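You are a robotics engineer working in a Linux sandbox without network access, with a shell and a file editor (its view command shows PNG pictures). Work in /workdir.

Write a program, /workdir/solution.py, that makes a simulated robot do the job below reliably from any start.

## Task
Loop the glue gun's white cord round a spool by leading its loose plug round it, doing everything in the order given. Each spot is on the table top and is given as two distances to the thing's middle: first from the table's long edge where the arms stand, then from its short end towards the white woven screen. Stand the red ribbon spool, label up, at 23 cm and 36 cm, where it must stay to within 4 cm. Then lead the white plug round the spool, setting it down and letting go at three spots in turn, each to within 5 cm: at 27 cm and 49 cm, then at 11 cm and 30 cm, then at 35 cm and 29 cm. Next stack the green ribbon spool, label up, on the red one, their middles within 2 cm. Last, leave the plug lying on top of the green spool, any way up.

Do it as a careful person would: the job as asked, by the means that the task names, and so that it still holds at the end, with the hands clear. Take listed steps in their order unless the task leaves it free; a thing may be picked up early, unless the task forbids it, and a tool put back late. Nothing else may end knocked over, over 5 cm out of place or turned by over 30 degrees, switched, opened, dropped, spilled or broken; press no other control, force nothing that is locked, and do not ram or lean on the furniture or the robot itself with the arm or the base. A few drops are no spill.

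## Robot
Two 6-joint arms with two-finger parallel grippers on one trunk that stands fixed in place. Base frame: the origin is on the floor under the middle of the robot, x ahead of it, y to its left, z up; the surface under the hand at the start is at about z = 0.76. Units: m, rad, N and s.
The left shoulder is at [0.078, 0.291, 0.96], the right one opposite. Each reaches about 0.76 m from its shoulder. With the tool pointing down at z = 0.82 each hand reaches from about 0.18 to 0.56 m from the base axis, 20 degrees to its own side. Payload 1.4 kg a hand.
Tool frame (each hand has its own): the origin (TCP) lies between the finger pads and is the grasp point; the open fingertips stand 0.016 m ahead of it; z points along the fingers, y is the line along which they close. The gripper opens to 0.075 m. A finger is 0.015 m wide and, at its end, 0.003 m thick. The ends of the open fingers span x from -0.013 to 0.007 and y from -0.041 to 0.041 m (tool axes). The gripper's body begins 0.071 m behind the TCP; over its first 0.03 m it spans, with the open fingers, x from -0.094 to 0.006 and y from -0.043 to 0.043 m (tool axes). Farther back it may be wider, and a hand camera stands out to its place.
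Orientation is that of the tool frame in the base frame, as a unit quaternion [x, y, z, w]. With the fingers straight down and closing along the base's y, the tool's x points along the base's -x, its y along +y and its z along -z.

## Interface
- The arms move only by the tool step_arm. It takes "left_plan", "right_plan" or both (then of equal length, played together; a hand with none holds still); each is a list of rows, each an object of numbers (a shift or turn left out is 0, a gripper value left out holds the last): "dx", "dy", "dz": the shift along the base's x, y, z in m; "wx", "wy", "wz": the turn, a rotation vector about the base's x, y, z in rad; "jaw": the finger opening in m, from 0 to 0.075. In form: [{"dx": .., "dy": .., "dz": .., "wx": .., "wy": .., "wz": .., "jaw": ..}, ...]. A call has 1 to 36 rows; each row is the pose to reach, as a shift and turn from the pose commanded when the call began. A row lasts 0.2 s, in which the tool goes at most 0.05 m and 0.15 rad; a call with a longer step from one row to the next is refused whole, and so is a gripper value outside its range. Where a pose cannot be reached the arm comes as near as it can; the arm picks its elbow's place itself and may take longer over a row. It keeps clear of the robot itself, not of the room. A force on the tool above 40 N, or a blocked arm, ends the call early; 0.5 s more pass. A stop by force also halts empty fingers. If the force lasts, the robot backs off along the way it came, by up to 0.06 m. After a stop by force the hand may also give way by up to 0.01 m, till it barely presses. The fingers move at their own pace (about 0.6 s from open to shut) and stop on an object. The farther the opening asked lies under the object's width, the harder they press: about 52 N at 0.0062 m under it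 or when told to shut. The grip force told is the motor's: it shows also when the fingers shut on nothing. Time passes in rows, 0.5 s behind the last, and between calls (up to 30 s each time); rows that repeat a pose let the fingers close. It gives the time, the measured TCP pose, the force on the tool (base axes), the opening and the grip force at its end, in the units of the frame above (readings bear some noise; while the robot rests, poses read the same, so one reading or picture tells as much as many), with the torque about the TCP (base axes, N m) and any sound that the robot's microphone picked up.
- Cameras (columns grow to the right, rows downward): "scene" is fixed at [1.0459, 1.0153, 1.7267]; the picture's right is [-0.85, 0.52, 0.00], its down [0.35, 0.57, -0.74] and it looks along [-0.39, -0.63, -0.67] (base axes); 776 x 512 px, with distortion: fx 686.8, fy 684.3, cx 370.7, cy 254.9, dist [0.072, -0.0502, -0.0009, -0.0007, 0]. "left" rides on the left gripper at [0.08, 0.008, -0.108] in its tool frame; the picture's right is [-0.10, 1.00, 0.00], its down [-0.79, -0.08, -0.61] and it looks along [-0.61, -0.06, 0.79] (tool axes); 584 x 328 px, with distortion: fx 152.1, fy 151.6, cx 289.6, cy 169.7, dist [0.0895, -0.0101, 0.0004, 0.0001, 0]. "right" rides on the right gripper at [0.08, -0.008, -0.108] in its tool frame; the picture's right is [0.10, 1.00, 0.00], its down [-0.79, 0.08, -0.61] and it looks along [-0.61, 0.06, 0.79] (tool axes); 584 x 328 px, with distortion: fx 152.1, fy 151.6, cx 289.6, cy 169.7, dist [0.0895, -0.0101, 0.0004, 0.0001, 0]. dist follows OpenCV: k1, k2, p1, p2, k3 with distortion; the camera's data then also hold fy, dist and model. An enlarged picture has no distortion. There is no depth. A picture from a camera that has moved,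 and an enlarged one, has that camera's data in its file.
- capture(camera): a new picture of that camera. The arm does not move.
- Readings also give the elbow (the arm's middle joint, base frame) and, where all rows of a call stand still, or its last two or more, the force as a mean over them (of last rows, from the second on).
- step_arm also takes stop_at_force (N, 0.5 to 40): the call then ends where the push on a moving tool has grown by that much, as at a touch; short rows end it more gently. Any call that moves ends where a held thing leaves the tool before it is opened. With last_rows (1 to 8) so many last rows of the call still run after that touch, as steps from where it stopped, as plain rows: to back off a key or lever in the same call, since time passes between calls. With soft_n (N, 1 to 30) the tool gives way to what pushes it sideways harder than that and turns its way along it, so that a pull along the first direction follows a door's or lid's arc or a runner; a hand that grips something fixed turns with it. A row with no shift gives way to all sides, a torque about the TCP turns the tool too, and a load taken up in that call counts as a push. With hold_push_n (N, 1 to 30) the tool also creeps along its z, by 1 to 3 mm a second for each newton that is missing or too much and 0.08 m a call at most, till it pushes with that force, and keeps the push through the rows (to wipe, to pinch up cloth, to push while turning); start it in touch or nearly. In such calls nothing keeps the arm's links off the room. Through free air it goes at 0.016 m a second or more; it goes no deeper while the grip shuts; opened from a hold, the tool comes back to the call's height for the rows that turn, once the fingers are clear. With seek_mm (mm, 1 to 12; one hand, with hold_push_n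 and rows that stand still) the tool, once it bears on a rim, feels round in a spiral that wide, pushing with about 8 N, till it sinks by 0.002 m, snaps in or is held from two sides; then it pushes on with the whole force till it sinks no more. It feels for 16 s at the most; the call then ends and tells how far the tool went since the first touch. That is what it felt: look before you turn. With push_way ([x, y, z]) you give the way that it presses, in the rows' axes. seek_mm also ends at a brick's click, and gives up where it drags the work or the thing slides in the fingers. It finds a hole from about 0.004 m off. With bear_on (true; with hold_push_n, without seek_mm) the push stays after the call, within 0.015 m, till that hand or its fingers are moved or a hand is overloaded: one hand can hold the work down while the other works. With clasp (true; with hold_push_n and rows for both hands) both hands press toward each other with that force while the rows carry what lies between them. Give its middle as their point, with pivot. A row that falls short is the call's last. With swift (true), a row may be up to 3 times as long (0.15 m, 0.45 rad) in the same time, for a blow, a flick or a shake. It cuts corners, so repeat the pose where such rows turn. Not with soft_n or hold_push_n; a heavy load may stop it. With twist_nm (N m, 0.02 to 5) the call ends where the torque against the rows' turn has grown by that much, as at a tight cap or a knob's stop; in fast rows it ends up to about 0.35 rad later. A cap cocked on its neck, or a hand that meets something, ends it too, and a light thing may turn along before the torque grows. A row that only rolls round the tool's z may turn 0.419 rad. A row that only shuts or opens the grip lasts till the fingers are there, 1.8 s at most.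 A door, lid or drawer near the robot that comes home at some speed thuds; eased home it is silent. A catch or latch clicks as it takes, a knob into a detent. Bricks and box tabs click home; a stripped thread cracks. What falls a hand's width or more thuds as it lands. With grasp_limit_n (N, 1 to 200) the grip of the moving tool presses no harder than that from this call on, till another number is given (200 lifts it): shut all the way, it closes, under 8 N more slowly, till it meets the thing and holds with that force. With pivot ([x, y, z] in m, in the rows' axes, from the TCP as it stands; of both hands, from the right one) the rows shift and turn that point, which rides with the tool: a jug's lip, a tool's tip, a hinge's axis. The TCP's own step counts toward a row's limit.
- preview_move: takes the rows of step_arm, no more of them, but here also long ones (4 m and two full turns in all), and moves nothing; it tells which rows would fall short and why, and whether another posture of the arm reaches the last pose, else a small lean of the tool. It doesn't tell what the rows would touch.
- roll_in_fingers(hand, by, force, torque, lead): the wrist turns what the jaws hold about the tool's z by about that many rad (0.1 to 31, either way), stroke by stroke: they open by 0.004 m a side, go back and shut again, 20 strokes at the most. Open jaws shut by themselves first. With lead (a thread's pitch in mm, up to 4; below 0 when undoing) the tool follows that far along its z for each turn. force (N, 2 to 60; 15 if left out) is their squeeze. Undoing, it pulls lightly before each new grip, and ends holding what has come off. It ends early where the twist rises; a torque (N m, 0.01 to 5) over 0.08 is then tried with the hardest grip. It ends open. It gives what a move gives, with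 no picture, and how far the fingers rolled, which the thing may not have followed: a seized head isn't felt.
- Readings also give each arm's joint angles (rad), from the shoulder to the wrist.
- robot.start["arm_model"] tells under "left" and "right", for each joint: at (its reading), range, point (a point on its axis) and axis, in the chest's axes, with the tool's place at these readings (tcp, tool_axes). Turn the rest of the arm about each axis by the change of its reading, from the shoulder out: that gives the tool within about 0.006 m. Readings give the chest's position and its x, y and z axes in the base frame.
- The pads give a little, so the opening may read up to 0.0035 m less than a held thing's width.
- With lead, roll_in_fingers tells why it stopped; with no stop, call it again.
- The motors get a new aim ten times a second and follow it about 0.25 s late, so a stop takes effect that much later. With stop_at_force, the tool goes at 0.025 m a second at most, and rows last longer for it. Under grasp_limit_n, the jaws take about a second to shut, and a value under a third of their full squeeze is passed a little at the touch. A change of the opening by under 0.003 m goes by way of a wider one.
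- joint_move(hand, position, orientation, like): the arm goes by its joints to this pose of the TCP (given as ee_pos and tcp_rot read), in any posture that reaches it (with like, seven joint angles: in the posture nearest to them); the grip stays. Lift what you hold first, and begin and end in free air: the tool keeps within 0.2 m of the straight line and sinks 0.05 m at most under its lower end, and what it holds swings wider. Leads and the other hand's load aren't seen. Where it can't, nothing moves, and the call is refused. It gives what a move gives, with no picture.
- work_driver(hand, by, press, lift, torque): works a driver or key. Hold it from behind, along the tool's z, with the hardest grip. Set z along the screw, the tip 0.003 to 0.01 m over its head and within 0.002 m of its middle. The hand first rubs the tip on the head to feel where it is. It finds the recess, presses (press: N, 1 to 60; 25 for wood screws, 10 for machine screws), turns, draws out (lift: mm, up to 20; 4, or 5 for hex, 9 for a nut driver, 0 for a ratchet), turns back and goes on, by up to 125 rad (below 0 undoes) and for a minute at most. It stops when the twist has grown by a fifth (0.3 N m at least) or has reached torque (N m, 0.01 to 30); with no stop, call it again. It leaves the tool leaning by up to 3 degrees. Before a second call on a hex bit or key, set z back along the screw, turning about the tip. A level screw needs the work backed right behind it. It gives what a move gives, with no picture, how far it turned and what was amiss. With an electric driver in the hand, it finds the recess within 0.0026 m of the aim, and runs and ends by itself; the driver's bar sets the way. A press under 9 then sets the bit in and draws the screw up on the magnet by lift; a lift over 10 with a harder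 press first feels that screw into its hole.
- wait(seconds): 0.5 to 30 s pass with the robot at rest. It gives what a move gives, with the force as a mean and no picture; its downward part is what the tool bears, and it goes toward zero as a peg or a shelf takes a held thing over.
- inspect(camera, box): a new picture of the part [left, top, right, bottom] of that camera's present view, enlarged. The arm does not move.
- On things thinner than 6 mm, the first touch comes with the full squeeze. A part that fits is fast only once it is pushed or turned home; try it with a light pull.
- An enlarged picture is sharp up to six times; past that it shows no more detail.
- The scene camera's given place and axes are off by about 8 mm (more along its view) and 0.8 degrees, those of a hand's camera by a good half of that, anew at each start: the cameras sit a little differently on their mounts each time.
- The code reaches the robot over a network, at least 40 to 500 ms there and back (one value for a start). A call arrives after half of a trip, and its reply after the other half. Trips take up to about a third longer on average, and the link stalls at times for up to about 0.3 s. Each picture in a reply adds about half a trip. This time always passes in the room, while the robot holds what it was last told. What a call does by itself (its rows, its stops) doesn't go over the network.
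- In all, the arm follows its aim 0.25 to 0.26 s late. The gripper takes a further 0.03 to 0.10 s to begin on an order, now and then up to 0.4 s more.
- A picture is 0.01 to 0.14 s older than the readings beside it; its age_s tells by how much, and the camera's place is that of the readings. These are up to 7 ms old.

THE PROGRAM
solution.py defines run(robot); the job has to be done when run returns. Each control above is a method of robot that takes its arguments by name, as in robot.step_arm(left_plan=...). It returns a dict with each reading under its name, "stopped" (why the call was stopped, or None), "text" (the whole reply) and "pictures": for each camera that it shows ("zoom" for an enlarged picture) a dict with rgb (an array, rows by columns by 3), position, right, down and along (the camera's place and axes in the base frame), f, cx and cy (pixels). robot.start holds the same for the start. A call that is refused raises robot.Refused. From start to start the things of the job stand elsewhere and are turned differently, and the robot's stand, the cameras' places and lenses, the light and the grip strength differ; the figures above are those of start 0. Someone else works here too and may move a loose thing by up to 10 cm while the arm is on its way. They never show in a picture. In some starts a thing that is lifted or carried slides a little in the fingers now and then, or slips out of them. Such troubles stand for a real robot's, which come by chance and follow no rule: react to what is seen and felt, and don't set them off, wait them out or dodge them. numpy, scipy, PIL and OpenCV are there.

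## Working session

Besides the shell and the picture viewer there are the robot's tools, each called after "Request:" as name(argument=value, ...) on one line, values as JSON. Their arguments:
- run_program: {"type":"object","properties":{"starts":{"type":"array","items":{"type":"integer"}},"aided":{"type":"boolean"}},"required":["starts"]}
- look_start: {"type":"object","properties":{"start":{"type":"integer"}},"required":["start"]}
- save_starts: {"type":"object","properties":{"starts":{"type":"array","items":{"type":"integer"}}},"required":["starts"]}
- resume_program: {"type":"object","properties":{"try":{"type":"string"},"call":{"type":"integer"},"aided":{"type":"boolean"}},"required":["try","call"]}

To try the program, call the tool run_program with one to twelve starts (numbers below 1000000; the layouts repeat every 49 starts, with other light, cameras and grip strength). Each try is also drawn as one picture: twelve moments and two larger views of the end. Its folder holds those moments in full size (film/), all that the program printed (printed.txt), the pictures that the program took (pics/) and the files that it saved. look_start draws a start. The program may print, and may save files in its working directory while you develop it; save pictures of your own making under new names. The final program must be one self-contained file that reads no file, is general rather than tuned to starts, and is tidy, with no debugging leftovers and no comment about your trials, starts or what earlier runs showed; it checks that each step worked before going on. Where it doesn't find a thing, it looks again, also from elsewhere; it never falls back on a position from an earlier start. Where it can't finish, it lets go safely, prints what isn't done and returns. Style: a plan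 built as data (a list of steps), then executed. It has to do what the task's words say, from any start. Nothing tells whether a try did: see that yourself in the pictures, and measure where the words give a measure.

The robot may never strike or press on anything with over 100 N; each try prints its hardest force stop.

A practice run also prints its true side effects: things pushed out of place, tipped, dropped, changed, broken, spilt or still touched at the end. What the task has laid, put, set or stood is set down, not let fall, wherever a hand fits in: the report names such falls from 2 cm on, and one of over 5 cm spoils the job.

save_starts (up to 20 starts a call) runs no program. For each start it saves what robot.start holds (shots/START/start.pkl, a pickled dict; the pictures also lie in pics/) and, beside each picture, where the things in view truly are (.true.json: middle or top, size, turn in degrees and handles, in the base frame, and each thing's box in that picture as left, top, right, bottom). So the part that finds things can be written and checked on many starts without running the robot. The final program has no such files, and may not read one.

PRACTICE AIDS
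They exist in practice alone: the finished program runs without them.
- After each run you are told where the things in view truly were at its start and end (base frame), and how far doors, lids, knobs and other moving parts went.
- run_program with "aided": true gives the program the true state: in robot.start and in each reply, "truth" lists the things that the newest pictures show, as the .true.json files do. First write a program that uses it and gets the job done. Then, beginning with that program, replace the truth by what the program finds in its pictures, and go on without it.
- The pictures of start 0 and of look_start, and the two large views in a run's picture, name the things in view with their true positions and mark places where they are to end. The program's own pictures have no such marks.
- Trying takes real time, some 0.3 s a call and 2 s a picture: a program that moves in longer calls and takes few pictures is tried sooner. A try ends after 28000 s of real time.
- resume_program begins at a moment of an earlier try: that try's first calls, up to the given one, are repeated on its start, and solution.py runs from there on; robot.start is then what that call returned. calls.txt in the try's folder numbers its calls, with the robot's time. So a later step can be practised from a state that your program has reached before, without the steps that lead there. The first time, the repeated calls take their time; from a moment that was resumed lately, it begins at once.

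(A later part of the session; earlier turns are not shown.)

Request:
run_program(starts=[820016,820018,820025,820029,820033,820039,820042,820046,820003,820005,820011,820013])

```text
start 820016: the program ran to its end; ended at 710 s after 354 calls; force stops 0; side effects: none; picture: runs/057_start820016/film.png
truly, at the start (base frame, m): ribbon spool middle [0.468, -0.167, 0.777], turned 1.0 degrees; craft table far end top [0.55, 0.18, 0.76], turned 0.0 degrees; glue gun plug middle [0.653, -0.094, 0.78], turned 67.0 degrees; craft table top [0.66, -0.55, 0.76], turned 0.0 degrees; ribbon spool middle [0.336, -0.186, 0.777], turned 48.0 degrees; small wooden block middle [0.33, -0.38, 0.765], turned 0.0 degrees; small wooden block middle [0.25, -0.38, 0.765], turned 0.0 degrees; small wooden block middle [0.41, -0.38, 0.765], turned 0.0 degrees; craft adhesive tube middle [0.52, -0.28, 0.771], turned 90.0 degrees; adhesive tube cap middle [0.582, -0.28, 0.779], turned 90.0 degrees; small wooden block middle [0.45, -0.46, 0.765], turned 0.0 degrees; wooden plaque middle [0.55, -0.38, 0.767], turned 0.0 degrees; candle holder middle [0.318, -0.556, 0.822], turned 0.0 degrees; round glass plate middle [0.32, -0.56, 0.762], turned 0.0 degrees; square base board middle [0.545, -0.52, 0.766], turned 0.0 degrees
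truly, at the end (base frame, m): ribbon spool middle [0.423, 0.047, 0.777], turned 8.0 degrees; craft table far end top [0.55, 0.18, 0.76], turned 0.0 degrees; glue gun plug middle [0.428, 0.053, 0.846], turned 17.0 degrees; craft table top [0.66, -0.55, 0.76], turned 0.0 degrees; ribbon spool middle [0.426, 0.043, 0.811], turned 81.0 degrees; candle holder middle [0.318, -0.556, 0.822], turned 0.0 degrees; small wooden block middle [0.25, -0.38, 0.765], turned 0.0 degrees; small wooden block middle [0.33, -0.38, 0.765], turned 0.0 degrees; round glass plate middle [0.32, -0.56, 0.762], turned 0.0 degrees; small wooden block middle [0.41, -0.38, 0.765], turned 0.0 degrees; small wooden block middle [0.45, -0.46, 0.765], turned 0.0 degrees; square base board middle [0.545, -0.52, 0.766], turned 0.0 degrees; wooden plaque middle [0.55, -0.38, 0.767], turned 0.0 degrees; front screen wing middle [-0.006, 0.762, 0.847], turned to 0.0 degrees (shut 0.0, open 80.0); craft adhesive tube middle [0.52, -0.28, 0.771], turned 90.0 degrees
truly, parts that move: front screen wing turns from 0 (shut) to 80 (open) degrees: 0 at the start, 0 to 0 on the way, 0 at the end; glue gun stand turns from 0 (shut) to 120 (open) degrees: -0 at the start, -0 to -0 on the way, -0 at the end; glue gun trigger turns from 0 (shut) to 20 (open) degrees: -0 at the start, -0 to -0 on the way, -0 at the end; loaded glue stick slides from 0 (shut) to 134 (open) mm: 0 at the start, 0 to 0 on the way, 0 at the end; glue gun switch slides from 0 (shut) to 9 (open) mm: 9 at the start, 9 to 9 on the way, 9 at the end
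Done: check how the hand cameras sit.
Done: measure the table.
Done: find the spools and the plug.
Done: stand the green spool between the hands, seen 0.1 cm off.
Done: match the hands' measures.
Done: stand the green spool out of the cord's way, seen 0.4 cm off.
Done: stand the red spool at its spot, seen 0.2 cm off.
Done: lead the plug to the first spot, seen 0.7 cm off.
Done: lead the plug to the second spot, seen 0.5 cm off.
Done: lead the plug to the third spot, seen 1.3 cm off.
Done: stack the green spool on the red one, seen 0.1 cm off.
Done: lay the plug on the green spool.
Not done: winding the cord itself round the spool; it was lifted clear so that the spool keeps its spot.

start 820018: the program ran to its end; ended at 649 s after 350 calls; force stops 0; side effects: none; picture: runs/057_start820018/film.png
truly, at the start (base frame, m): ribbon spool middle [0.52, -0.109, 0.777], turned -33.0 degrees; craft table far end top [0.6, 0.18, 0.76], turned 0.0 degrees; glue gun plug middle [0.61, -0.086, 0.78], turned -109.0 degrees; craft table top [0.71, -0.55, 0.76], turned 0.0 degrees; ribbon spool middle [0.326, -0.176, 0.777], turned 144.0 degrees; candle holder middle [0.368, -0.556, 0.822], turned 0.0 degrees; small wooden block middle [0.3, -0.38, 0.765], turned 0.0 degrees; round glass plate middle [0.37, -0.56, 0.762], turned 0.0 degrees; small wooden block middle [0.38, -0.38, 0.765], turned 0.0 degrees; small wooden block middle [0.46, -0.38, 0.765], turned 0.0 degrees; small wooden block middle [0.5, -0.46, 0.765], turned 0.0 degrees; square base board middle [0.595, -0.52, 0.766], turned 0.0 degrees; wooden plaque middle [0.6, -0.38, 0.767], turned 0.0 degrees
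truly, at the end (base frame, m): ribbon spool middle [0.483, 0.05, 0.777], turned -17.0 degrees; craft table far end top [0.6, 0.18, 0.76], turned 0.0 degrees; glue gun plug middle [0.494, 0.051, 0.845], turned -110.0 degrees; craft table top [0.71, -0.55, 0.76], turned 0.0 degrees; ribbon spool middle [0.486, 0.05, 0.811], turned 170.0 degrees; candle holder middle [0.368, -0.556, 0.822], turned 0.0 degrees; small wooden block middle [0.3, -0.38, 0.765], turned 0.0 degrees; small wooden block middle [0.38, -0.38, 0.765], turned 0.0 degrees; round glass plate middle [0.37, -0.56, 0.762], turned 0.0 degrees; small wooden block middle [0.46, -0.38, 0.765], turned 0.0 degrees; small wooden block middle [0.5, -0.46, 0.765], turned 0.0 degrees; front screen wing middle [0.044, 0.762, 0.847], turned to 0.0 degrees (shut 0.0, open 80.0); square base board middle [0.595, -0.52, 0.766], turned 0.0 degrees; wooden plaque middle [0.6, -0.38, 0.767], turned 0.0 degrees; craft adhesive tube middle [0.57, -0.28, 0.771], turned 90.0 degrees
truly, parts that move: front screen wing turns from 0 (shut) to 80 (open) degrees: 0 at the start, 0 to 0 on the way, 0 at the end; glue gun stand turns from 0 (shut) to 120 (open) degrees: -0 at the start, -0 to -0 on the way, -0 at the end; glue gun trigger turns from 0 (shut) to 20 (open) degrees: -0 at the start, -0 to -0 on the way, -0 at the end; loaded glue stick slides from 0 (shut) to 134 (open) mm: 0 at the start, 0 to 0 on the way, 0 at the end
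Done: check how the hand cameras sit.
Done: measure the table.
Done: find the spools and the plug.
Done: stand the green spool between the hands, seen 0.2 cm off.
Done: match the hands' measures.
Done: stand the green spool out of the cord's way, seen 0.5 cm off.
Done: stand the red spool at its spot, seen 0.4 cm off.
Done: lead the plug to the first spot, seen 1.1 cm off.
Done: lead the plug to the second spot, seen 0.3 cm off.
Done: lead the plug to the third spot, seen 1.5 cm off.
Done: stack the green spool on the red one, seen 0.2 cm off.
Done: lay the plug on the green spool.
Not done: winding the cord itself round the spool; it was lifted clear so that the spool keeps its spot.

start 820025: the program ran to its end; ended at 853 s after 482 calls; force stops 0; side effects: none; picture: runs/057_start820025/film.png
truly, at the start (base frame, m): ribbon spool middle [0.467, -0.124, 0.777], turned 130.0 degrees; craft table far end top [0.5, 0.18, 0.76], turned 0.0 degrees; glue gun plug middle [0.614, -0.102, 0.78], turned -78.0 degrees; craft table top [0.61, -0.55, 0.76], turned 0.0 degrees; ribbon spool middle [0.331, -0.146, 0.777], turned 69.0 degrees; craft adhesive tube middle [0.47, -0.28, 0.771], turned 90.0 degrees; adhesive tube cap middle [0.532, -0.28, 0.779], turned 90.0 degrees; small wooden block middle [0.36, -0.38, 0.765], turned 0.0 degrees; small wooden block middle [0.28, -0.38, 0.765], turned 0.0 degrees; wooden plaque middle [0.5, -0.38, 0.767], turned 0.0 degrees; small wooden block middle [0.2, -0.38, 0.765], turned 0.0 degrees; small wooden block middle [0.4, -0.46, 0.765], turned 0.0 degrees; wooden slat middle [0.673, -0.18, 0.773], turned 90.0 degrees; candle holder middle [0.268, -0.556, 0.822], turned 0.0 degrees; square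 base board middle [0.495, -0.52, 0.766], turned 0.0 degrees; sanding block middle [0.648, -0.435, 0.775], turned 64.0 degrees
truly, at the end (base frame, m): ribbon spool middle [0.382, 0.035, 0.777], turned 171.0 degrees; craft table far end top [0.5, 0.18, 0.76], turned 0.0 degrees; glue gun plug middle [0.403, 0.03, 0.851], turned 7.0 degrees; craft table top [0.61, -0.55, 0.76], turned 0.0 degrees; ribbon spool middle [0.385, 0.034, 0.811], turned 100.0 degrees; candle holder middle [0.268, -0.556, 0.822], turned 0.0 degrees; small wooden block middle [0.2, -0.38, 0.765], turned 0.0 degrees; small wooden block middle [0.28, -0.38, 0.765], turned 0.0 degrees; round glass plate middle [0.27, -0.56, 0.762], turned 0.0 degrees; small wooden block middle [0.36, -0.38, 0.765], turned 0.0 degrees; small wooden block middle [0.4, -0.46, 0.765], turned 0.0 degrees; square base board middle [0.495, -0.52, 0.766], turned 0.0 degrees; wooden plaque middle [0.5, -0.38, 0.767], turned 0.0 degrees; craft adhesive tube middle [0.47, -0.28, 0.771], turned 90.0 degrees; adhesive tube cap middle [0.532, -0.28, 0.779], turned 90.0 degrees; paint brush middle [0.512, -0.65, 0.767], turned -17.0 degrees
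truly, parts that move: front screen wing turns from 0 (shut) to 80 (open) degrees: 0 at the start, 0 to 0 on the way, 0 at the end; glue gun stand turns from 0 (shut) to 120 (open) degrees: -0 at the start, -0 to -0 on the way, 0 at the end; glue gun trigger turns from 0 (shut) to 20 (open) degrees: -0 at the start, -0 to -0 on the way, -0 at the end; loaded glue stick slides from 0 (shut) to 134 (open) mm: 0 at the start, 0 to 0 on the way, 0 at the end
Done: check how the hand cameras sit.
Done: measure the table.
Done: find the spools and the plug.
Done: stand the green spool between the hands, seen 0.3 cm off.
Done: match the hands' measures.
Done: stand the green spool out of the cord's way, seen 0.2 cm off.
Done: stand the red spool at its spot, seen 0.4 cm off.
Done: lead the plug to the first spot, seen 1.3 cm off.
Done: lead the plug to the second spot, seen 0.9 cm off.
Done: lead the plug to the third spot, seen 1.7 cm off.
Done: stack the green spool on the red one, seen 0.4 cm off.
Done: lay the plug on the green spool.
Not done: winding the cord itself round the spool; it was lifted clear so that the spool keeps its spot.

start 820029: the program ran to its end; ended at 732 s after 428 calls; force stops 0; side effects: none; picture: runs/057_start820029/film.png
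truly, at the start (base frame, m): ribbon spool middle [0.495, -0.02, 0.777], turned 10.0 degrees; craft table far end top [0.6, 0.28, 0.76], turned 0.0 degrees; glue gun plug middle [0.685, -0.003, 0.78], turned -133.0 degrees; craft table top [0.71, -0.45, 0.76], turned 0.0 degrees; ribbon spool middle [0.369, -0.161, 0.777], turned 29.0 degrees; small wooden block middle [0.3, -0.28, 0.765], turned 0.0 degrees; small wooden block middle [0.38, -0.28, 0.765], turned 0.0 degrees; small wooden block middle [0.46, -0.28, 0.765], turned 0.0 degrees; craft adhesive tube middle [0.57, -0.18, 0.771], turned 90.0 degrees; small wooden block middle [0.5, -0.36, 0.765], turned 0.0 degrees; adhesive tube cap middle [0.632, -0.18, 0.779], turned 90.0 degrees; candle holder middle [0.368, -0.456, 0.822], turned 0.0 degrees; wooden plaque middle [0.6, -0.28, 0.767], turned 0.0 degrees; round glass plate middle [0.37, -0.46, 0.762], turned 0.0 degrees
truly, at the end (base frame, m): ribbon spool middle [0.48, 0.135, 0.777], turned 28.0 degrees; craft table far end top [0.6, 0.28, 0.76], turned 0.0 degrees; glue gun plug middle [0.477, 0.141, 0.846], turned -127.0 degrees; craft table top [0.71, -0.45, 0.76], turned 0.0 degrees; ribbon spool middle [0.483, 0.131, 0.811], turned 92.0 degrees; candle holder middle [0.368, -0.456, 0.822], turned 0.0 degrees; round glass plate middle [0.37, -0.46, 0.762], turned 0.0 degrees; small wooden block middle [0.3, -0.28, 0.765], turned 0.0 degrees; small wooden block middle [0.38, -0.28, 0.765], turned 0.0 degrees; small wooden block middle [0.5, -0.36, 0.765], turned 0.0 degrees; small wooden block middle [0.46, -0.28, 0.765], turned 0.0 degrees; wooden slat middle [0.287, -0.77, 0.773], turned 90.0 degrees; wooden slat middle [0.336, -0.77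, 0.773], turned 90.0 degrees; wooden slat middle [0.387, -0.77, 0.773], turned 90.0 degrees; square base board middle [0.595, -0.42, 0.766], turned 0.0 degrees
truly, parts that move: glue gun stand turns from 0 (shut) to 120 (open) degrees: -0 at the start, -0 to -0 on the way, -0 at the end; glue gun trigger turns from 0 (shut) to 20 (open) degrees: -0 at the start, -0 to -0 on the way, -0 at the end; loaded glue stick slides from 0 (shut) to 134 (open) mm: 0 at the start, 0 to 0 on the way, 0 at the end; glue gun switch slides from 0 (shut) to 9 (open) mm: 9 at the start, 9 to 9 on the way, 9 at the end
Done: check how the hand cameras sit.
Done: measure the table.
Done: find the spools and the plug.
Done: stand the green spool between the hands, seen 0.3 cm off.
Done: match the hands' measures.
Done: stand the green spool out of the cord's way, seen 0.4 cm off.
Done: stand the red spool at its spot, seen 0.9 cm off.
Done: lead the plug to the first spot, seen 1.1 cm off.
Done: lead the plug to the second spot, seen 1.1 cm off.
Done: lead the plug to the third spot, seen 1.7 cm off.
Done: stack the green spool on the red one, seen 0.1 cm off.
Done: lay the plug on the green spool.
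Not done: winding the cord itself round the spool; it was lifted clear so that the spool keeps its spot.

start 820033: the program ran to its end; ended at 714 s after 348 calls; force stops 0; side effects: none; picture: runs/057_start820033/film.png
truly, at the start (base frame, m): ribbon spool middle [0.459, -0.041, 0.777], turned -6.0 degrees; craft table far end top [0.5, 0.23, 0.76], turned 0.0 degrees; glue gun plug middle [0.551, -0.002, 0.78], turned 128.0 degrees; craft table top [0.61, -0.5, 0.76], turned 0.0 degrees; ribbon spool middle [0.211, -0.061, 0.777], turned -19.0 degrees; craft adhesive tube middle [0.47, -0.23, 0.771], turned 90.0 degrees; small wooden block middle [0.36, -0.33, 0.765], turned 0.0 degrees; adhesive tube cap middle [0.532, -0.23, 0.779], turned 90.0 degrees; small wooden block middle [0.28, -0.33, 0.765], turned 0.0 degrees; wooden plaque middle [0.5, -0.33, 0.767], turned 0.0 degrees; small wooden block middle [0.2, -0.33, 0.765], turned 0.0 degrees; small wooden block middle [0.4, -0.41, 0.765], turned 0.0 degrees; wooden slat middle [0.673, -0.13, 0.773], turned 90.0 degrees; candle holder middle [0.268, -0.506, 0.822], turned 0.0 degrees; square base board middle [0.495, -0.47, 0.766], turned 0.0 degrees; round glass plate middle [0.27, -0.51, 0.762], turned 0.0 degrees
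truly, at the end (base frame, m): ribbon spool middle [0.382, 0.102, 0.777], turned 12.0 degrees; craft table far end top [0.5, 0.23, 0.76], turned 0.0 degrees; glue gun plug middle [0.378, 0.101, 0.843], turned 118.0 degrees; craft table top [0.61, -0.5, 0.76], turned 0.0 degrees; ribbon spool middle [0.386, 0.102, 0.811], turned 32.0 degrees; candle holder middle [0.268, -0.506, 0.822], turned 0.0 degrees; round glass plate middle [0.27, -0.51, 0.762], turned 0.0 degrees; small wooden block middle [0.2, -0.33, 0.765], turned 0.0 degrees; small wooden block middle [0.28, -0.33, 0.765], turned 0.0 degrees; small wooden block middle [0.4, -0.41, 0.765], turned 0.0 degrees; small wooden block middle [0.36, -0.33, 0.765], turned 0.0 degrees; square base board middle [0.495, -0.47, 0.766], turned 0.0 degrees; wooden plaque middle [0.5, -0.33, 0.767], turned 0.0 degrees; craft adhesive tube middle [0.47, -0.23, 0.771], turned 90.0 degrees; paint brush middle [0.512, -0.6, 0.767], turned -17.0 degrees; stir stick middle [0.488, -0.678, 0.761], turned 14.0 degrees
truly, parts that move: glue gun stand turns from 0 (shut) to 120 (open) degrees: -0 at the start, -0 to -0 on the way, -0 at the end; glue gun trigger turns from 0 (shut) to 20 (open) degrees: -0 at the start, -0 to -0 on the way, -0 at the end; loaded glue stick slides from 0 (shut) to 134 (open) mm: 0 at the start, 0 to 0 on the way, 0 at the end; glue gun switch slides from 0 (shut) to 9 (open) mm: 9 at the start, 9 to 9 on the way, 9 at the end
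Done: check how the hand cameras sit.
Done: measure the table.
Done: find the spools and the plug.
Done: stand the green spool between the hands, seen 0.0 cm off.
Done: match the hands' measures.
Done: stand the green spool out of the cord's way, seen 0.4 cm off.
Done: stand the red spool at its spot, seen 0.2 cm off.
Done: lead the plug to the first spot, seen 1.3 cm off.
Done: lead the plug to the second spot, seen 0.7 cm off.
Done: lead the plug to the third spot, seen 1.2 cm off.
Done: stack the green spool on the red one, seen 0.3 cm off.
Done: lay the plug on the green spool.
Not done: winding the cord itself round the spool; it was lifted clear so that the spool keeps its spot.

start 820039: the program ran to its end; ended at 734 s after 405 calls; force stops 0; side effects: none; picture: runs/057_start820039/film.png
truly, at the start (base frame, m): ribbon spool middle [0.414, -0.104, 0.777], turned -71.0 degrees; craft table far end top [0.5, 0.18, 0.76], turned 0.0 degrees; glue gun plug middle [0.499, -0.08, 0.78], turned -51.0 degrees; craft table top [0.61, -0.55, 0.76], turned 0.0 degrees; ribbon spool middle [0.319, -0.243, 0.777], turned -24.0 degrees; craft adhesive tube middle [0.47, -0.28, 0.771], turned 90.0 degrees; small wooden block middle [0.28, -0.38, 0.765], turned 0.0 degrees; small wooden block middle [0.36, -0.38, 0.765], turned 0.0 degrees; small wooden block middle [0.2, -0.38, 0.765], turned 0.0 degrees; adhesive tube cap middle [0.532, -0.28, 0.779], turned 90.0 degrees; wooden plaque middle [0.5, -0.38, 0.767], turned 0.0 degrees; small wooden block middle [0.4, -0.46, 0.765], turned 0.0 degrees; candle holder middle [0.268, -0.556, 0.822], turned 0.0 degrees; round glass plate middle [0.27, -0.56, 0.762], turned 0.0 degrees; square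 base board middle [0.495, -0.52, 0.766], turned 0.0 degrees; wooden slat middle [0.673, -0.18, 0.773], turned 90.0 degrees
truly, at the end (base frame, m): ribbon spool middle [0.377, 0.032, 0.777], turned -55.0 degrees; craft table far end top [0.5, 0.18, 0.76], turned 0.0 degrees; glue gun plug middle [0.378, 0.04, 0.843], turned -55.0 degrees; craft table top [0.61, -0.55, 0.76], turned 0.0 degrees; ribbon spool middle [0.371, 0.023, 0.811], turned 22.0 degrees; candle holder middle [0.268, -0.556, 0.822], turned 0.0 degrees; small wooden block middle [0.2, -0.38, 0.765], turned 0.0 degrees; small wooden block middle [0.28, -0.38, 0.765], turned 0.0 degrees; round glass plate middle [0.27, -0.56, 0.762], turned 0.0 degrees; small wooden block middle [0.36, -0.38, 0.765], turned 0.0 degrees; small wooden block middle [0.4, -0.46, 0.765], turned 0.0 degrees; square base board middle [0.495, -0.52, 0.766], turned 0.0 degrees; wooden plaque middle [0.5, -0.38, 0.767], turned 0.0 degrees; craft adhesive tube middle [0.47, -0.28, 0.771], turned 90.0 degrees; adhesive tube cap middle [0.532, -0.28, 0.779], turned 90.0 degrees; paint brush middle [0.512, -0.65, 0.767], turned -17.0 degrees
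truly, parts that move: front screen wing turns from 0 (shut) to 80 (open) degrees: 0 at the start, 0 to 0 on the way, 0 at the end; glue gun stand turns from 0 (shut) to 120 (open) degrees: -0 at the start, -0 to -0 on the way, -0 at the end; glue gun trigger turns from 0 (shut) to 20 (open) degrees: -0 at the start, -0 to -0 on the way, -0 at the end; loaded glue stick slides from 0 (shut) to 134 (open) mm: 0 at the start, 0 to 0 on the way, 0 at the end
Done: check how the hand cameras sit.
Done: measure the table.
Done: find the spools and the plug.
Done: stand the green spool between the hands, seen 0.1 cm off.
Done: match the hands' measures.
Done: stand the green spool out of the cord's way, seen 0.4 cm off.
Done: stand the red spool at its spot, seen 0.2 cm off.
Done: lead the plug to the first spot, seen 1.2 cm off.
Done: lead the plug to the second spot, seen 1.2 cm off.
Done: lead the plug to the third spot, seen 0.4 cm off.
Done: stack the green spool on the red one, seen 0.5 cm off.
Done: lay the plug on the green spool.
Not done: winding the cord itself round the spool; it was lifted clear so that the spool keeps its spot.

start 820042: the program ran to its end; ended at 863 s after 440 calls; force stops 0; side effects: none; picture: runs/057_start820042/film.png
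truly, at the start (base frame, m): ribbon spool middle [0.551, -0.043, 0.777], turned 8.0 degrees; craft table far end top [0.6, 0.28, 0.76], turned 0.0 degrees; glue gun plug middle [0.701, -0.018, 0.78], turned 157.0 degrees; craft table top [0.71, -0.45, 0.76], turned 0.0 degrees; ribbon spool middle [0.447, -0.069, 0.777], turned 159.0 degrees; small wooden block middle [0.3, -0.28, 0.765], turned 0.0 degrees; small wooden block middle [0.38, -0.28, 0.765], turned 0.0 degrees; small wooden block middle [0.46, -0.28, 0.765], turned 0.0 degrees; craft adhesive tube middle [0.57, -0.18, 0.771], turned 90.0 degrees; small wooden block middle [0.5, -0.36, 0.765], turned 0.0 degrees; adhesive tube cap middle [0.632, -0.18, 0.779], turned 90.0 degrees; candle holder middle [0.368, -0.456, 0.822], turned 0.0 degrees; wooden plaque middle [0.6, -0.28, 0.767], turned 0.0 degrees; round glass plate middle [0.37, -0.46, 0.762], turned 0.0 degrees
truly, at the end (base frame, m): ribbon spool middle [0.471, 0.126, 0.777], turned 28.0 degrees; craft table far end top [0.6, 0.28, 0.76], turned 0.0 degrees; glue gun plug middle [0.47, 0.131, 0.847], turned 150.0 degrees; craft table top [0.71, -0.45, 0.76], turned 0.0 degrees; ribbon spool middle [0.471, 0.124, 0.811], turned -176.0 degrees; candle holder middle [0.368, -0.456, 0.822], turned 0.0 degrees; round glass plate middle [0.37, -0.46, 0.762], turned 0.0 degrees; small wooden block middle [0.3, -0.28, 0.765], turned 0.0 degrees; small wooden block middle [0.38, -0.28, 0.765], turned 0.0 degrees; small wooden block middle [0.46, -0.28, 0.765], turned 0.0 degrees; small wooden block middle [0.5, -0.36, 0.765], turned 0.0 degrees; wooden slat middle [0.287, -0.77, 0.773], turned 90.0 degrees; wooden slat middle [0.336, -0.77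, 0.773], turned 90.0 degrees; wooden slat middle [0.387, -0.77, 0.773], turned 90.0 degrees; square base board middle [0.595, -0.42, 0.766], turned 0.0 degrees
truly, parts that move: glue gun stand turns from 0 (shut) to 120 (open) degrees: -0 at the start, -0 to -0 on the way, -0 at the end; loaded glue stick slides from 0 (shut) to 134 (open) mm: 0 at the start, 0 to 0 on the way, 0 at the end; glue gun trigger turns from 0 (shut) to 20 (open) degrees: -0 at the start, -0 to -0 on the way, -0 at the end
Done: check how the hand cameras sit.
Done: measure the table.
Done: find the spools and the plug.
Done: stand the green spool between the hands, seen 0.2 cm off.
Done: match the hands' measures.
Done: stand the green spool out of the cord's way, seen 0.1 cm off.
Done: stand the red spool at its spot, seen 0.6 cm off.
Done: lead the plug to the first spot, seen 1.8 cm off.
Done: lead the plug to the second spot, seen 0.7 cm off.
Done: lead the plug to the third spot, seen 0.4 cm off.
Done: stack the green spool on the red one, seen 0.7 cm off.
Done: lay the plug on the green spool.
Not done: winding the cord itself round the spool; it was lifted clear so that the spool keeps its spot.

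start 820046: the program ran to its end; ended at 682 s after 390 calls; force stops 0; side effects: none; picture: runs/057_start820046/film.png
truly, at the start (base frame, m): ribbon spool middle [0.549, -0.093, 0.777], turned -142.0 degrees; craft table far end top [0.6, 0.18, 0.76], turned 0.0 degrees; glue gun plug middle [0.694, -0.06, 0.78], turned -109.0 degrees; craft table top [0.71, -0.55, 0.76], turned 0.0 degrees; ribbon spool middle [0.414, -0.286, 0.777], turned -152.0 degrees; small wooden block middle [0.3, -0.38, 0.765], turned 0.0 degrees; small wooden block middle [0.38, -0.38, 0.765], turned 0.0 degrees; small wooden block middle [0.46, -0.38, 0.765], turned 0.0 degrees; craft adhesive tube middle [0.57, -0.28, 0.771], turned 90.0 degrees; candle holder middle [0.368, -0.556, 0.822], turned 0.0 degrees; small wooden block middle [0.5, -0.46, 0.765], turned 0.0 degrees; adhesive tube cap middle [0.632, -0.28, 0.779], turned 90.0 degrees
truly, at the end (base frame, m): ribbon spool middle [0.479, 0.04, 0.777], turned -125.0 degrees; craft table far end top [0.6, 0.18, 0.76], turned 0.0 degrees; glue gun plug middle [0.48, 0.038, 0.844], turned -11.0 degrees; craft table top [0.71, -0.55, 0.76], turned 0.0 degrees; ribbon spool middle [0.486, 0.036, 0.811], turned -99.0 degrees; candle holder middle [0.368, -0.556, 0.822], turned 0.0 degrees; small wooden block middle [0.3, -0.38, 0.765], turned 0.0 degrees; small wooden block middle [0.38, -0.38, 0.765], turned 0.0 degrees; round glass plate middle [0.37, -0.56, 0.762], turned 0.0 degrees; small wooden block middle [0.46, -0.38, 0.765], turned 0.0 degrees; small wooden block middle [0.5, -0.46, 0.765], turned 0.0 degrees; front screen wing middle [0.044, 0.762, 0.847], turned to 0.0 degrees (shut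 0.0, open 80.0); square base board middle [0.595, -0.52, 0.766], turned 0.0 degrees; wooden plaque middle [0.6, -0.38, 0.767], turned 0.0 degrees; craft adhesive tube middle [0.57, -0.28, 0.771], turned 90.0 degrees
truly, parts that move: front screen wing turns from 0 (shut) to 80 (open) degrees: 0 at the start, 0 to 0 on the way, 0 at the end; glue gun stand turns from 0 (shut) to 120 (open) degrees: -0 at the start, -0 to -0 on the way, -0 at the end; glue gun trigger turns from 0 (shut) to 20 (open) degrees: -0 at the start, -0 to -0 on the way, -0 at the end; loaded glue stick slides from 0 (shut) to 134 (open) mm: 0 at the start, 0 to 0 on the way, 0 at the end
Done: check how the hand cameras sit.
Done: measure the table.
Done: find the spools and the plug.
Done: stand the green spool between the hands, seen 0.3 cm off.
Done: match the hands' measures.
Done: stand the green spool out of the cord's way, seen 0.6 cm off.
Done: stand the red spool at its spot, seen 0.5 cm off.
Done: lead the plug to the first spot, seen 1.1 cm off.
Done: lead the plug to the second spot, seen 1.9 cm off.
Done: lead the plug to the third spot, seen 0.8 cm off.
Done: stack the green spool on the red one, seen 0.8 cm off.
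Done: lay the plug on the green spool.
Not done: winding the cord itself round the spool; it was lifted clear so that the spool keeps its spot.

start 820003: the program ran to its end; ended at 643 s after 367 calls; force stops 0; side effects: none; picture: runs/057_start820003/film.png
truly, at the start (base frame, m): ribbon spool middle [0.514, -0.05, 0.777], turned -114.0 degrees; craft table far end top [0.55, 0.28, 0.76], turned 0.0 degrees; glue gun plug middle [0.549, 0.037, 0.78], turned 92.0 degrees; craft table top [0.66, -0.45, 0.76], turned 0.0 degrees; ribbon spool middle [0.273, -0.145, 0.777], turned -137.0 degrees; candle holder middle [0.318, -0.456, 0.822], turned 0.0 degrees; round glass plate middle [0.32, -0.46, 0.762], turned 0.0 degrees; small wooden block middle [0.25, -0.28, 0.765], turned 0.0 degrees; small wooden block middle [0.33, -0.28, 0.765], turned 0.0 degrees; small wooden block middle [0.45, -0.36, 0.765], turned 0.0 degrees; small wooden block middle [0.41, -0.28, 0.765], turned 0.0 degrees; square base board middle [0.545, -0.42, 0.766], turned 0.0 degrees; paint brush middle [0.562, -0.55, 0.767], turned -17.0 degrees; wooden slat middle [0.286, -0.77, 0.773], turned 90.0 degrees; wooden plaque middle [0.55, -0.28, 0.767], turned 0.0 degrees; wooden slat middle [0.237, -0.77, 0.773], turned 90.0 degrees
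truly, at the end (base frame, m): ribbon spool middle [0.431, 0.143, 0.777], turned -96.0 degrees; craft table far end top [0.55, 0.28, 0.76], turned 0.0 degrees; glue gun plug middle [0.426, 0.148, 0.843], turned 71.0 degrees; craft table top [0.66, -0.45, 0.76], turned 0.0 degrees; ribbon spool middle [0.434, 0.139, 0.811], turned -122.0 degrees; candle holder middle [0.318, -0.456, 0.822], turned 0.0 degrees; round glass plate middle [0.32, -0.46, 0.762], turned 0.0 degrees; small wooden block middle [0.25, -0.28, 0.765], turned 0.0 degrees; small wooden block middle [0.33, -0.28, 0.765], turned 0.0 degrees; small wooden block middle [0.45, -0.36, 0.765], turned 0.0 degrees; small wooden block middle [0.41, -0.28, 0.765], turned 0.0 degrees; wooden slat middle [0.237, -0.77, 0.773], turned 90.0 degrees; wooden slat middle [0.286, -0.77, 0.773], turned 90.0 degrees; square base board middle [0.545, -0.42, 0.766], turned 0.0 degrees; wooden slat middle [0.337, -0.77, 0.773], turned 90.0 degrees; paint brush middle [0.562, -0.55, 0.767], turned -17.0 degrees
truly, parts that move: loaded glue stick slides from 0 (shut) to 134 (open) mm: 0 at the start, 0 to 0 on the way, 0 at the end; glue gun stand turns from 0 (shut) to 120 (open) degrees: -0 at the start, -0 to -0 on the way, -0 at the end; glue gun trigger turns from 0 (shut) to 20 (open) degrees: -0 at the start, -0 to -0 on the way, -0 at the end
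Done: check how the hand cameras sit.
Done: measure the table.
Done: find the spools and the plug.
Done: stand the green spool between the hands, seen 0.2 cm off.
Done: match the hands' measures.
Done: stand the green spool out of the cord's way, seen 0.3 cm off.
Done: stand the red spool at its spot, seen 0.6 cm off.
Done: lead the plug to the first spot, seen 1.9 cm off.
Done: lead the plug to the second spot, seen 1.5 cm off.
Done: lead the plug to the third spot, seen 1.6 cm off.
Done: stack the green spool on the red one, seen 0.2 cm off.
Done: lay the plug on the green spool.
Not done: winding the cord itself round the spool; it was lifted clear so that the spool keeps its spot.

start 820005: the program ran to its end; ended at 651 s after 361 calls; force stops 0; side effects: none; picture: runs/057_start820005/film.png
truly, at the start (base frame, m): ribbon spool middle [0.497, -0.1, 0.777], turned 95.0 degrees; craft table far end top [0.6, 0.28, 0.76], turned 0.0 degrees; glue gun plug middle [0.611, 0.042, 0.78], turned 162.0 degrees; craft table top [0.71, -0.45, 0.76], turned 0.0 degrees; ribbon spool middle [0.355, -0.124, 0.777], turned 172.0 degrees; candle holder middle [0.368, -0.456, 0.822], turned 0.0 degrees; round glass plate middle [0.37, -0.46, 0.762], turned 0.0 degrees; small wooden block middle [0.3, -0.28, 0.765], turned 0.0 degrees; small wooden block middle [0.38, -0.28, 0.765], turned 0.0 degrees; small wooden block middle [0.5, -0.36, 0.765], turned 0.0 degrees; small wooden block middle [0.46, -0.28, 0.765], turned 0.0 degrees; wooden slat middle [0.287, -0.77, 0.773], turned 90.0 degrees; wooden slat middle [0.336, -0.77, 0.773], turned 90.0 degrees; square base board middle [0.595, -0.42, 0.766], turned 0.0 degrees; wooden slat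 middle [0.387, -0.77, 0.773], turned 90.0 degrees; paint brush middle [0.612, -0.55, 0.767], turned -17.0 degrees
truly, at the end (base frame, m): ribbon spool middle [0.484, 0.127, 0.777], turned 114.0 degrees; craft table far end top [0.6, 0.28, 0.76], turned 0.0 degrees; glue gun plug middle [0.477, 0.129, 0.844], turned 165.0 degrees; craft table top [0.71, -0.45, 0.76], turned 0.0 degrees; ribbon spool middle [0.486, 0.125, 0.811], turned -165.0 degrees; candle holder middle [0.368, -0.456, 0.822], turned 0.0 degrees; round glass plate middle [0.37, -0.46, 0.762], turned 0.0 degrees; small wooden block middle [0.3, -0.28, 0.765], turned 0.0 degrees; small wooden block middle [0.38, -0.28, 0.765], turned 0.0 degrees; small wooden block middle [0.46, -0.28, 0.765], turned 0.0 degrees; small wooden block middle [0.5, -0.36, 0.765], turned 0.0 degrees; wooden slat middle [0.287, -0.77, 0.773], turned 90.0 degrees; wooden slat middle [0.336, -0.77, 0.773], turned 90.0 degrees; wooden slat middle [0.387, -0.77, 0.773], turned 90.0 degrees; square base board middle [0.595, -0.42, 0.766], turned 0.0 degrees
truly, parts that move: glue gun stand turns from 0 (shut) to 120 (open) degrees: -0 at the start, -0 to -0 on the way, -0 at the end; loaded glue stick slides from 0 (shut) to 134 (open) mm: 0 at the start, 0 to 0 on the way, 0 at the end; glue gun trigger turns from 0 (shut) to 20 (open) degrees: -0 at the start, -0 to -0 on the way, -0 at the end
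Done: check how the hand cameras sit.
Done: measure the table.
Done: find the spools and the plug.
Done: stand the green spool between the hands, seen 0.4 cm off.
Done: match the hands' measures.
Done: stand the green spool out of the cord's way, seen 0.2 cm off.
Done: stand the red spool at its spot, seen 0.3 cm off.
Done: lead the plug to the first spot, seen 0.5 cm off.
Done: lead the plug to the second spot, seen 0.4 cm off.
Done: lead the plug to the third spot, seen 0.9 cm off.
Done: stack the green spool on the red one, seen 0.8 cm off.
Done: lay the plug on the green spool.
Not done: winding the cord itself round the spool; it was lifted clear so that the spool keeps its spot.

start 820011: the program ran to its end; ended at 684 s after 350 calls; force stops 0; side effects: none; picture: runs/057_start820011/film.png
truly, at the start (base frame, m): ribbon spool middle [0.455, -0.03, 0.777], turned 78.0 degrees; craft table far end top [0.55, 0.28, 0.76], turned 0.0 degrees; glue gun plug middle [0.61, -0.012, 0.78], turned -23.0 degrees; craft table top [0.66, -0.45, 0.76], turned 0.0 degrees; ribbon spool middle [0.308, -0.087, 0.777], turned -103.0 degrees; small wooden block middle [0.33, -0.28, 0.765], turned 0.0 degrees; small wooden block middle [0.25, -0.28, 0.765], turned 0.0 degrees; small wooden block middle [0.41, -0.28, 0.765], turned 0.0 degrees; craft adhesive tube middle [0.52, -0.18, 0.771], turned 90.0 degrees; adhesive tube cap middle [0.582, -0.18, 0.779], turned 90.0 degrees; wooden plaque middle [0.55, -0.28, 0.767], turned 0.0 degrees; small wooden block middle [0.45, -0.36, 0.765], turned 0.0 degrees; candle holder middle [0.318, -0.456, 0.822], turned 0.0 degrees; round glass plate middle [0.32, -0.46, 0.762], turned 0.0 degrees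; wooden slat middle [0.723, -0.08, 0.773], turned 90.0 degrees; square base board middle [0.545, -0.42, 0.766], turned 0.0 degrees
truly, at the end (base frame, m): ribbon spool middle [0.426, 0.128, 0.777], turned 92.0 degrees; craft table far end top [0.55, 0.28, 0.76], turned 0.0 degrees; glue gun plug middle [0.444, 0.131, 0.842], turned -45.0 degrees; craft table top [0.66, -0.45, 0.76], turned 0.0 degrees; ribbon spool middle [0.429, 0.126, 0.811], turned -72.0 degrees; candle holder middle [0.318, -0.456, 0.822], turned 0.0 degrees; round glass plate middle [0.32, -0.46, 0.762], turned 0.0 degrees; small wooden block middle [0.25, -0.28, 0.765], turned 0.0 degrees; small wooden block middle [0.33, -0.28, 0.765], turned 0.0 degrees; small wooden block middle [0.45, -0.36, 0.765], turned 0.0 degrees; small wooden block middle [0.41, -0.28, 0.765], turned 0.0 degrees; wooden slat middle [0.237, -0.77, 0.773], turned 90.0 degrees; square base board middle [0.545, -0.42, 0.766], turned 0.0 degrees; wooden slat middle [0.286, -0.77, 0.773], turned 90.0 degrees; wooden slat middle [0.337, -0.77, 0.773], turned 90.0 degrees; paint brush middle [0.562, -0.55, 0.767], turned -17.0 degrees
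truly, parts that move: glue gun stand turns from 0 (shut) to 120 (open) degrees: -0 at the start, -0 to -0 on the way, -0 at the end; glue gun trigger turns from 0 (shut) to 20 (open) degrees: -0 at the start, -0 to -0 on the way, -0 at the end
Done: check how the hand cameras sit.
Done: measure the table.
Done: find the spools and the plug.
Done: stand the green spool between the hands, seen 0.4 cm off.
Done: match the hands' measures.
Done: stand the green spool out of the cord's way, seen 0.3 cm off.
Done: stand the red spool at its spot, seen 0.5 cm off.
Done: lead the plug to the first spot, seen 0.8 cm off.
Done: lead the plug to the second spot, seen 0.9 cm off.
Done: lead the plug to the third spot, seen 1.0 cm off.
Done: stack the green spool on the red one, seen 0.5 cm off.
Done: lay the plug on the green spool.
Not done: winding the cord itself round the spool; it was lifted clear so that the spool keeps its spot.

start 820013: the program ran to its end; ended at 639 s after 366 calls; force stops 0; side effects: none; picture: runs/057_start820013/film.png
truly, at the start (base frame, m): ribbon spool middle [0.496, -0.083, 0.777], turned -98.0 degrees; craft table far end top [0.6, 0.23, 0.76], turned 0.0 degrees; glue gun plug middle [0.591, -0.055, 0.78], turned -149.0 degrees; craft table top [0.71, -0.5, 0.76], turned 0.0 degrees; ribbon spool middle [0.35, -0.197, 0.777], turned -174.0 degrees; small wooden block middle [0.38, -0.33, 0.765], turned 0.0 degrees; small wooden block middle [0.3, -0.33, 0.765], turned 0.0 degrees; small wooden block middle [0.46, -0.33, 0.765], turned 0.0 degrees; craft adhesive tube middle [0.57, -0.23, 0.771], turned 90.0 degrees; small wooden block middle [0.5, -0.41, 0.765], turned 0.0 degrees; adhesive tube cap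 middle [0.632, -0.23, 0.779], turned 90.0 degrees; candle holder middle [0.368, -0.506, 0.822], turned 0.0 degrees; wooden plaque middle [0.6, -0.33, 0.767], turned 0.0 degrees; round glass plate middle [0.37, -0.51, 0.762], turned 0.0 degrees; square base board middle [0.595, -0.47, 0.766], turned 0.0 degrees
truly, at the end (base frame, m): ribbon spool middle [0.47, 0.103, 0.777], turned -80.0 degrees; craft table far end top [0.6, 0.23, 0.76], turned 0.0 degrees; glue gun plug middle [0.479, 0.106, 0.845], turned -152.0 degrees; craft table top [0.71, -0.5, 0.76], turned 0.0 degrees; ribbon spool middle [0.473, 0.1, 0.811], turned -142.0 degrees; candle holder middle [0.368, -0.506, 0.822], turned 0.0 degrees; small wooden block middle [0.3, -0.33, 0.765], turned 0.0 degrees; round glass plate middle [0.37, -0.51, 0.762], turned 0.0 degrees; small wooden block middle [0.38, -0.33, 0.765], turned 0.0 degrees; small wooden block middle [0.46, -0.33, 0.765], turned 0.0 degrees; small wooden block middle [0.5, -0.41, 0.765], turned 0.0 degrees; wooden slat middle [0.287, -0.82, 0.773], turned 90.0 degrees; front screen wing middle [0.044, 0.812, 0.847], turned to 0.0 degrees (shut 0.0, open 80.0); wooden slat middle [0.336, -0.82, 0.773], turned 90.0 degrees; square base board middle [0.595, -0.47, 0.766], turned 0.0 degrees
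truly, parts that move: front screen wing turns from 0 (shut) to 80 (open) degrees: 0 at the start, 0 to 0 on the way, 0 at the end; glue gun stand turns from 0 (shut) to 120 (open) degrees: -0 at the start, -0 to -0 on the way, -0 at the end; glue gun trigger turns from 0 (shut) to 20 (open) degrees: -0 at the start, -0 to -0 on the way, -0 at the end; loaded glue stick slides from 0 (shut) to 134 (open) mm: 0 at the start, 0 to 0 on the way, 0 at the end
Done: check how the hand cameras sit.
Done: measure the table.
Done: find the spools and the plug.
Done: stand the green spool between the hands, seen 0.2 cm off.
Done: match the hands' measures.
Done: stand the green spool out of the cord's way, seen 0.3 cm off.
Done: stand the red spool at its spot, seen 0.4 cm off.
Done: lead the plug to the first spot, seen 0.7 cm off.
Done: lead the plug to the second spot, seen 1.5 cm off.
Done: lead the plug to the third spot, seen 1.5 cm off.
Done: stack the green spool on the red one, seen 0.3 cm off.
Done: lay the plug on the green spool.
Not done: winding the cord itself round the spool; it was lifted clear so that the spool keeps its spot.
```

```bash
cd /workdir && cmp solution.py runs/057_start820016/solution.py && echo same; grep -ihE "stop|left the|slip|thud" runs/057_*/calls.txt runs/057_*/printed.txt | head; ls runs/057_start820025/pics | tail -3; python3 - <<'EOF'
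import glob,cv2,numpy as np
o=[]
for r in sorted(glob.glob('runs/057_*')):
    im=cv2.imread(sorted(glob.glob(r+'/film/*.png'))[-1]); im=cv2.resize(im[90:340,130:510],None,fx=1.25,fy=1.25,interpolation=cv2.INTER_CUBIC)
    cv2.putText(im,r[-6:],(4,16),0,0.55,(255,0,255),1); o.append(im)
cv2.imwrite('dev/b.png',np.vstack([np.hstack(o[i:i+4]) for i in (0,4,8)]))
EOF
```

```text
same
529_zoom.png
530_zoom.json
530_zoom.png
```

View /workdir/dev/b.png

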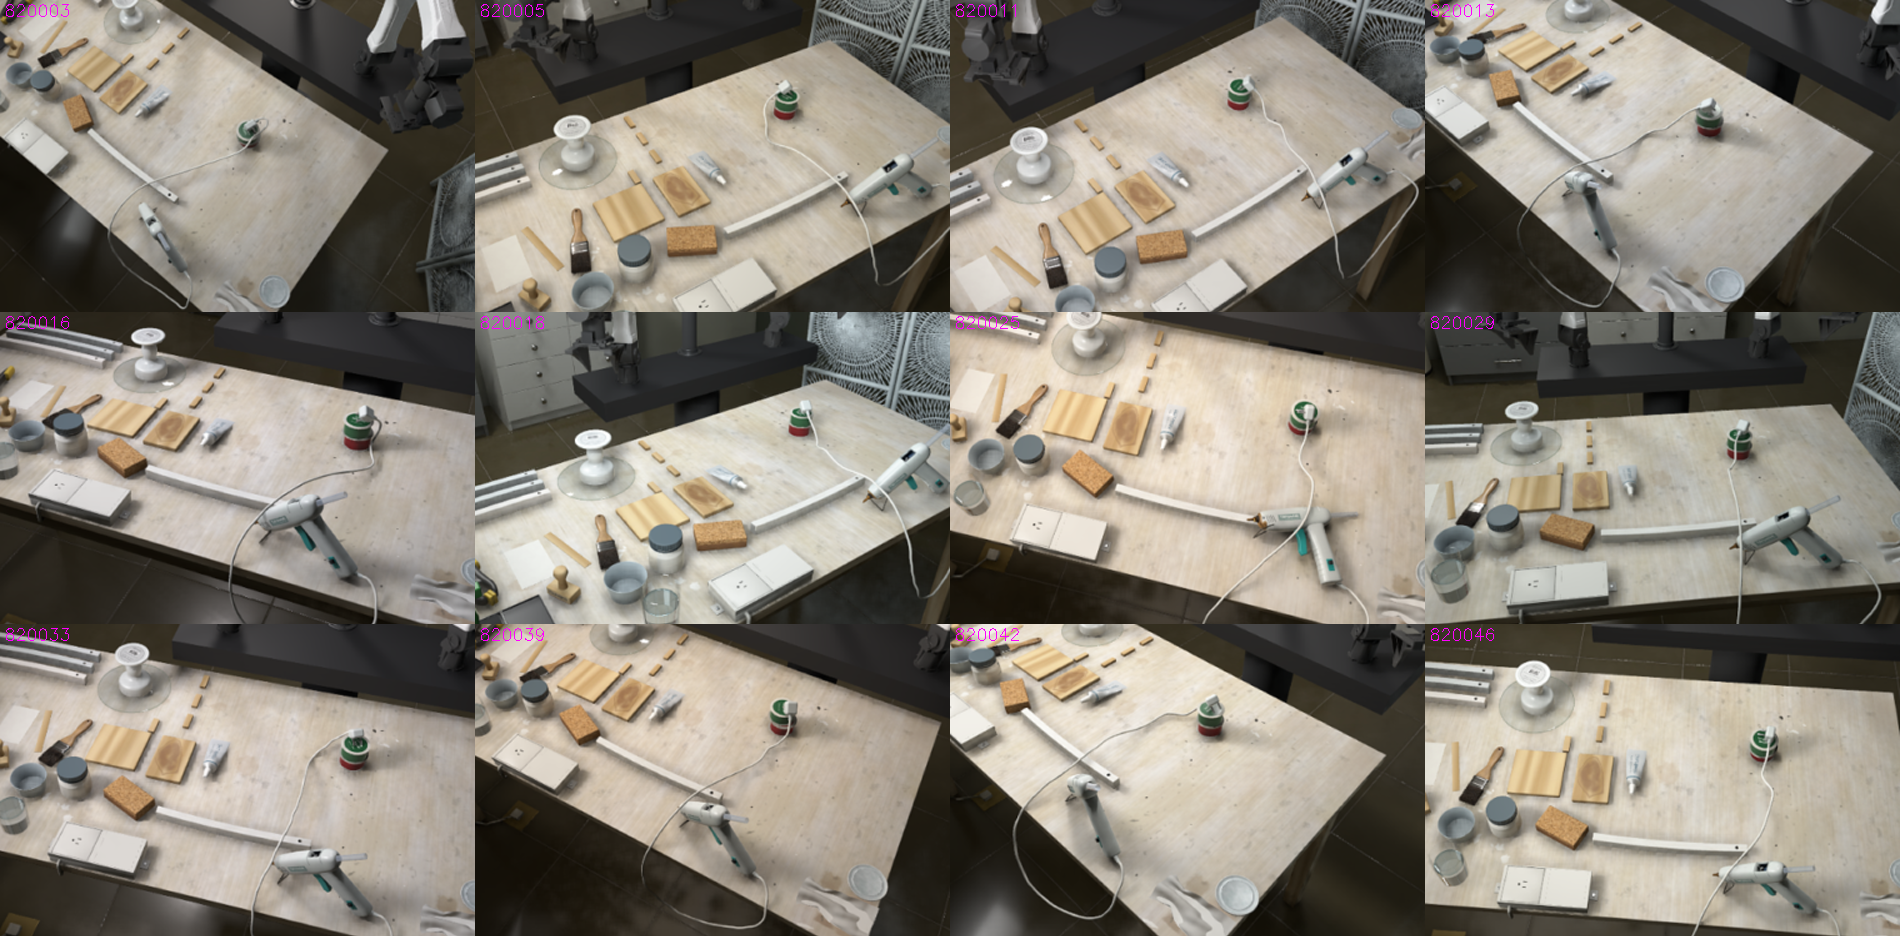

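```bash
cd /workdir && python3 - <<'EOF'
import glob,cv2,numpy as np
o=[]
for f in sorted(glob.glob('runs/057_start820025/film/*.png')):
    im=cv2.resize(cv2.imread(f)[120:360,220:520],None,fx=1.5,fy=1.5,interpolation=cv2.INTER_CUBIC)
    cv2.putText(im,f.split('/')[-1][:-4],(4,16),0,0.55,(255,0,255),1); o.append(im)
cv2.imwrite('dev/b.png',np.vstack([np.hstack(o[i:i+4]) for i in (0,4,8)]))
EOF
cmp solution.py solution_v43.py
```

```text
(no output)
```

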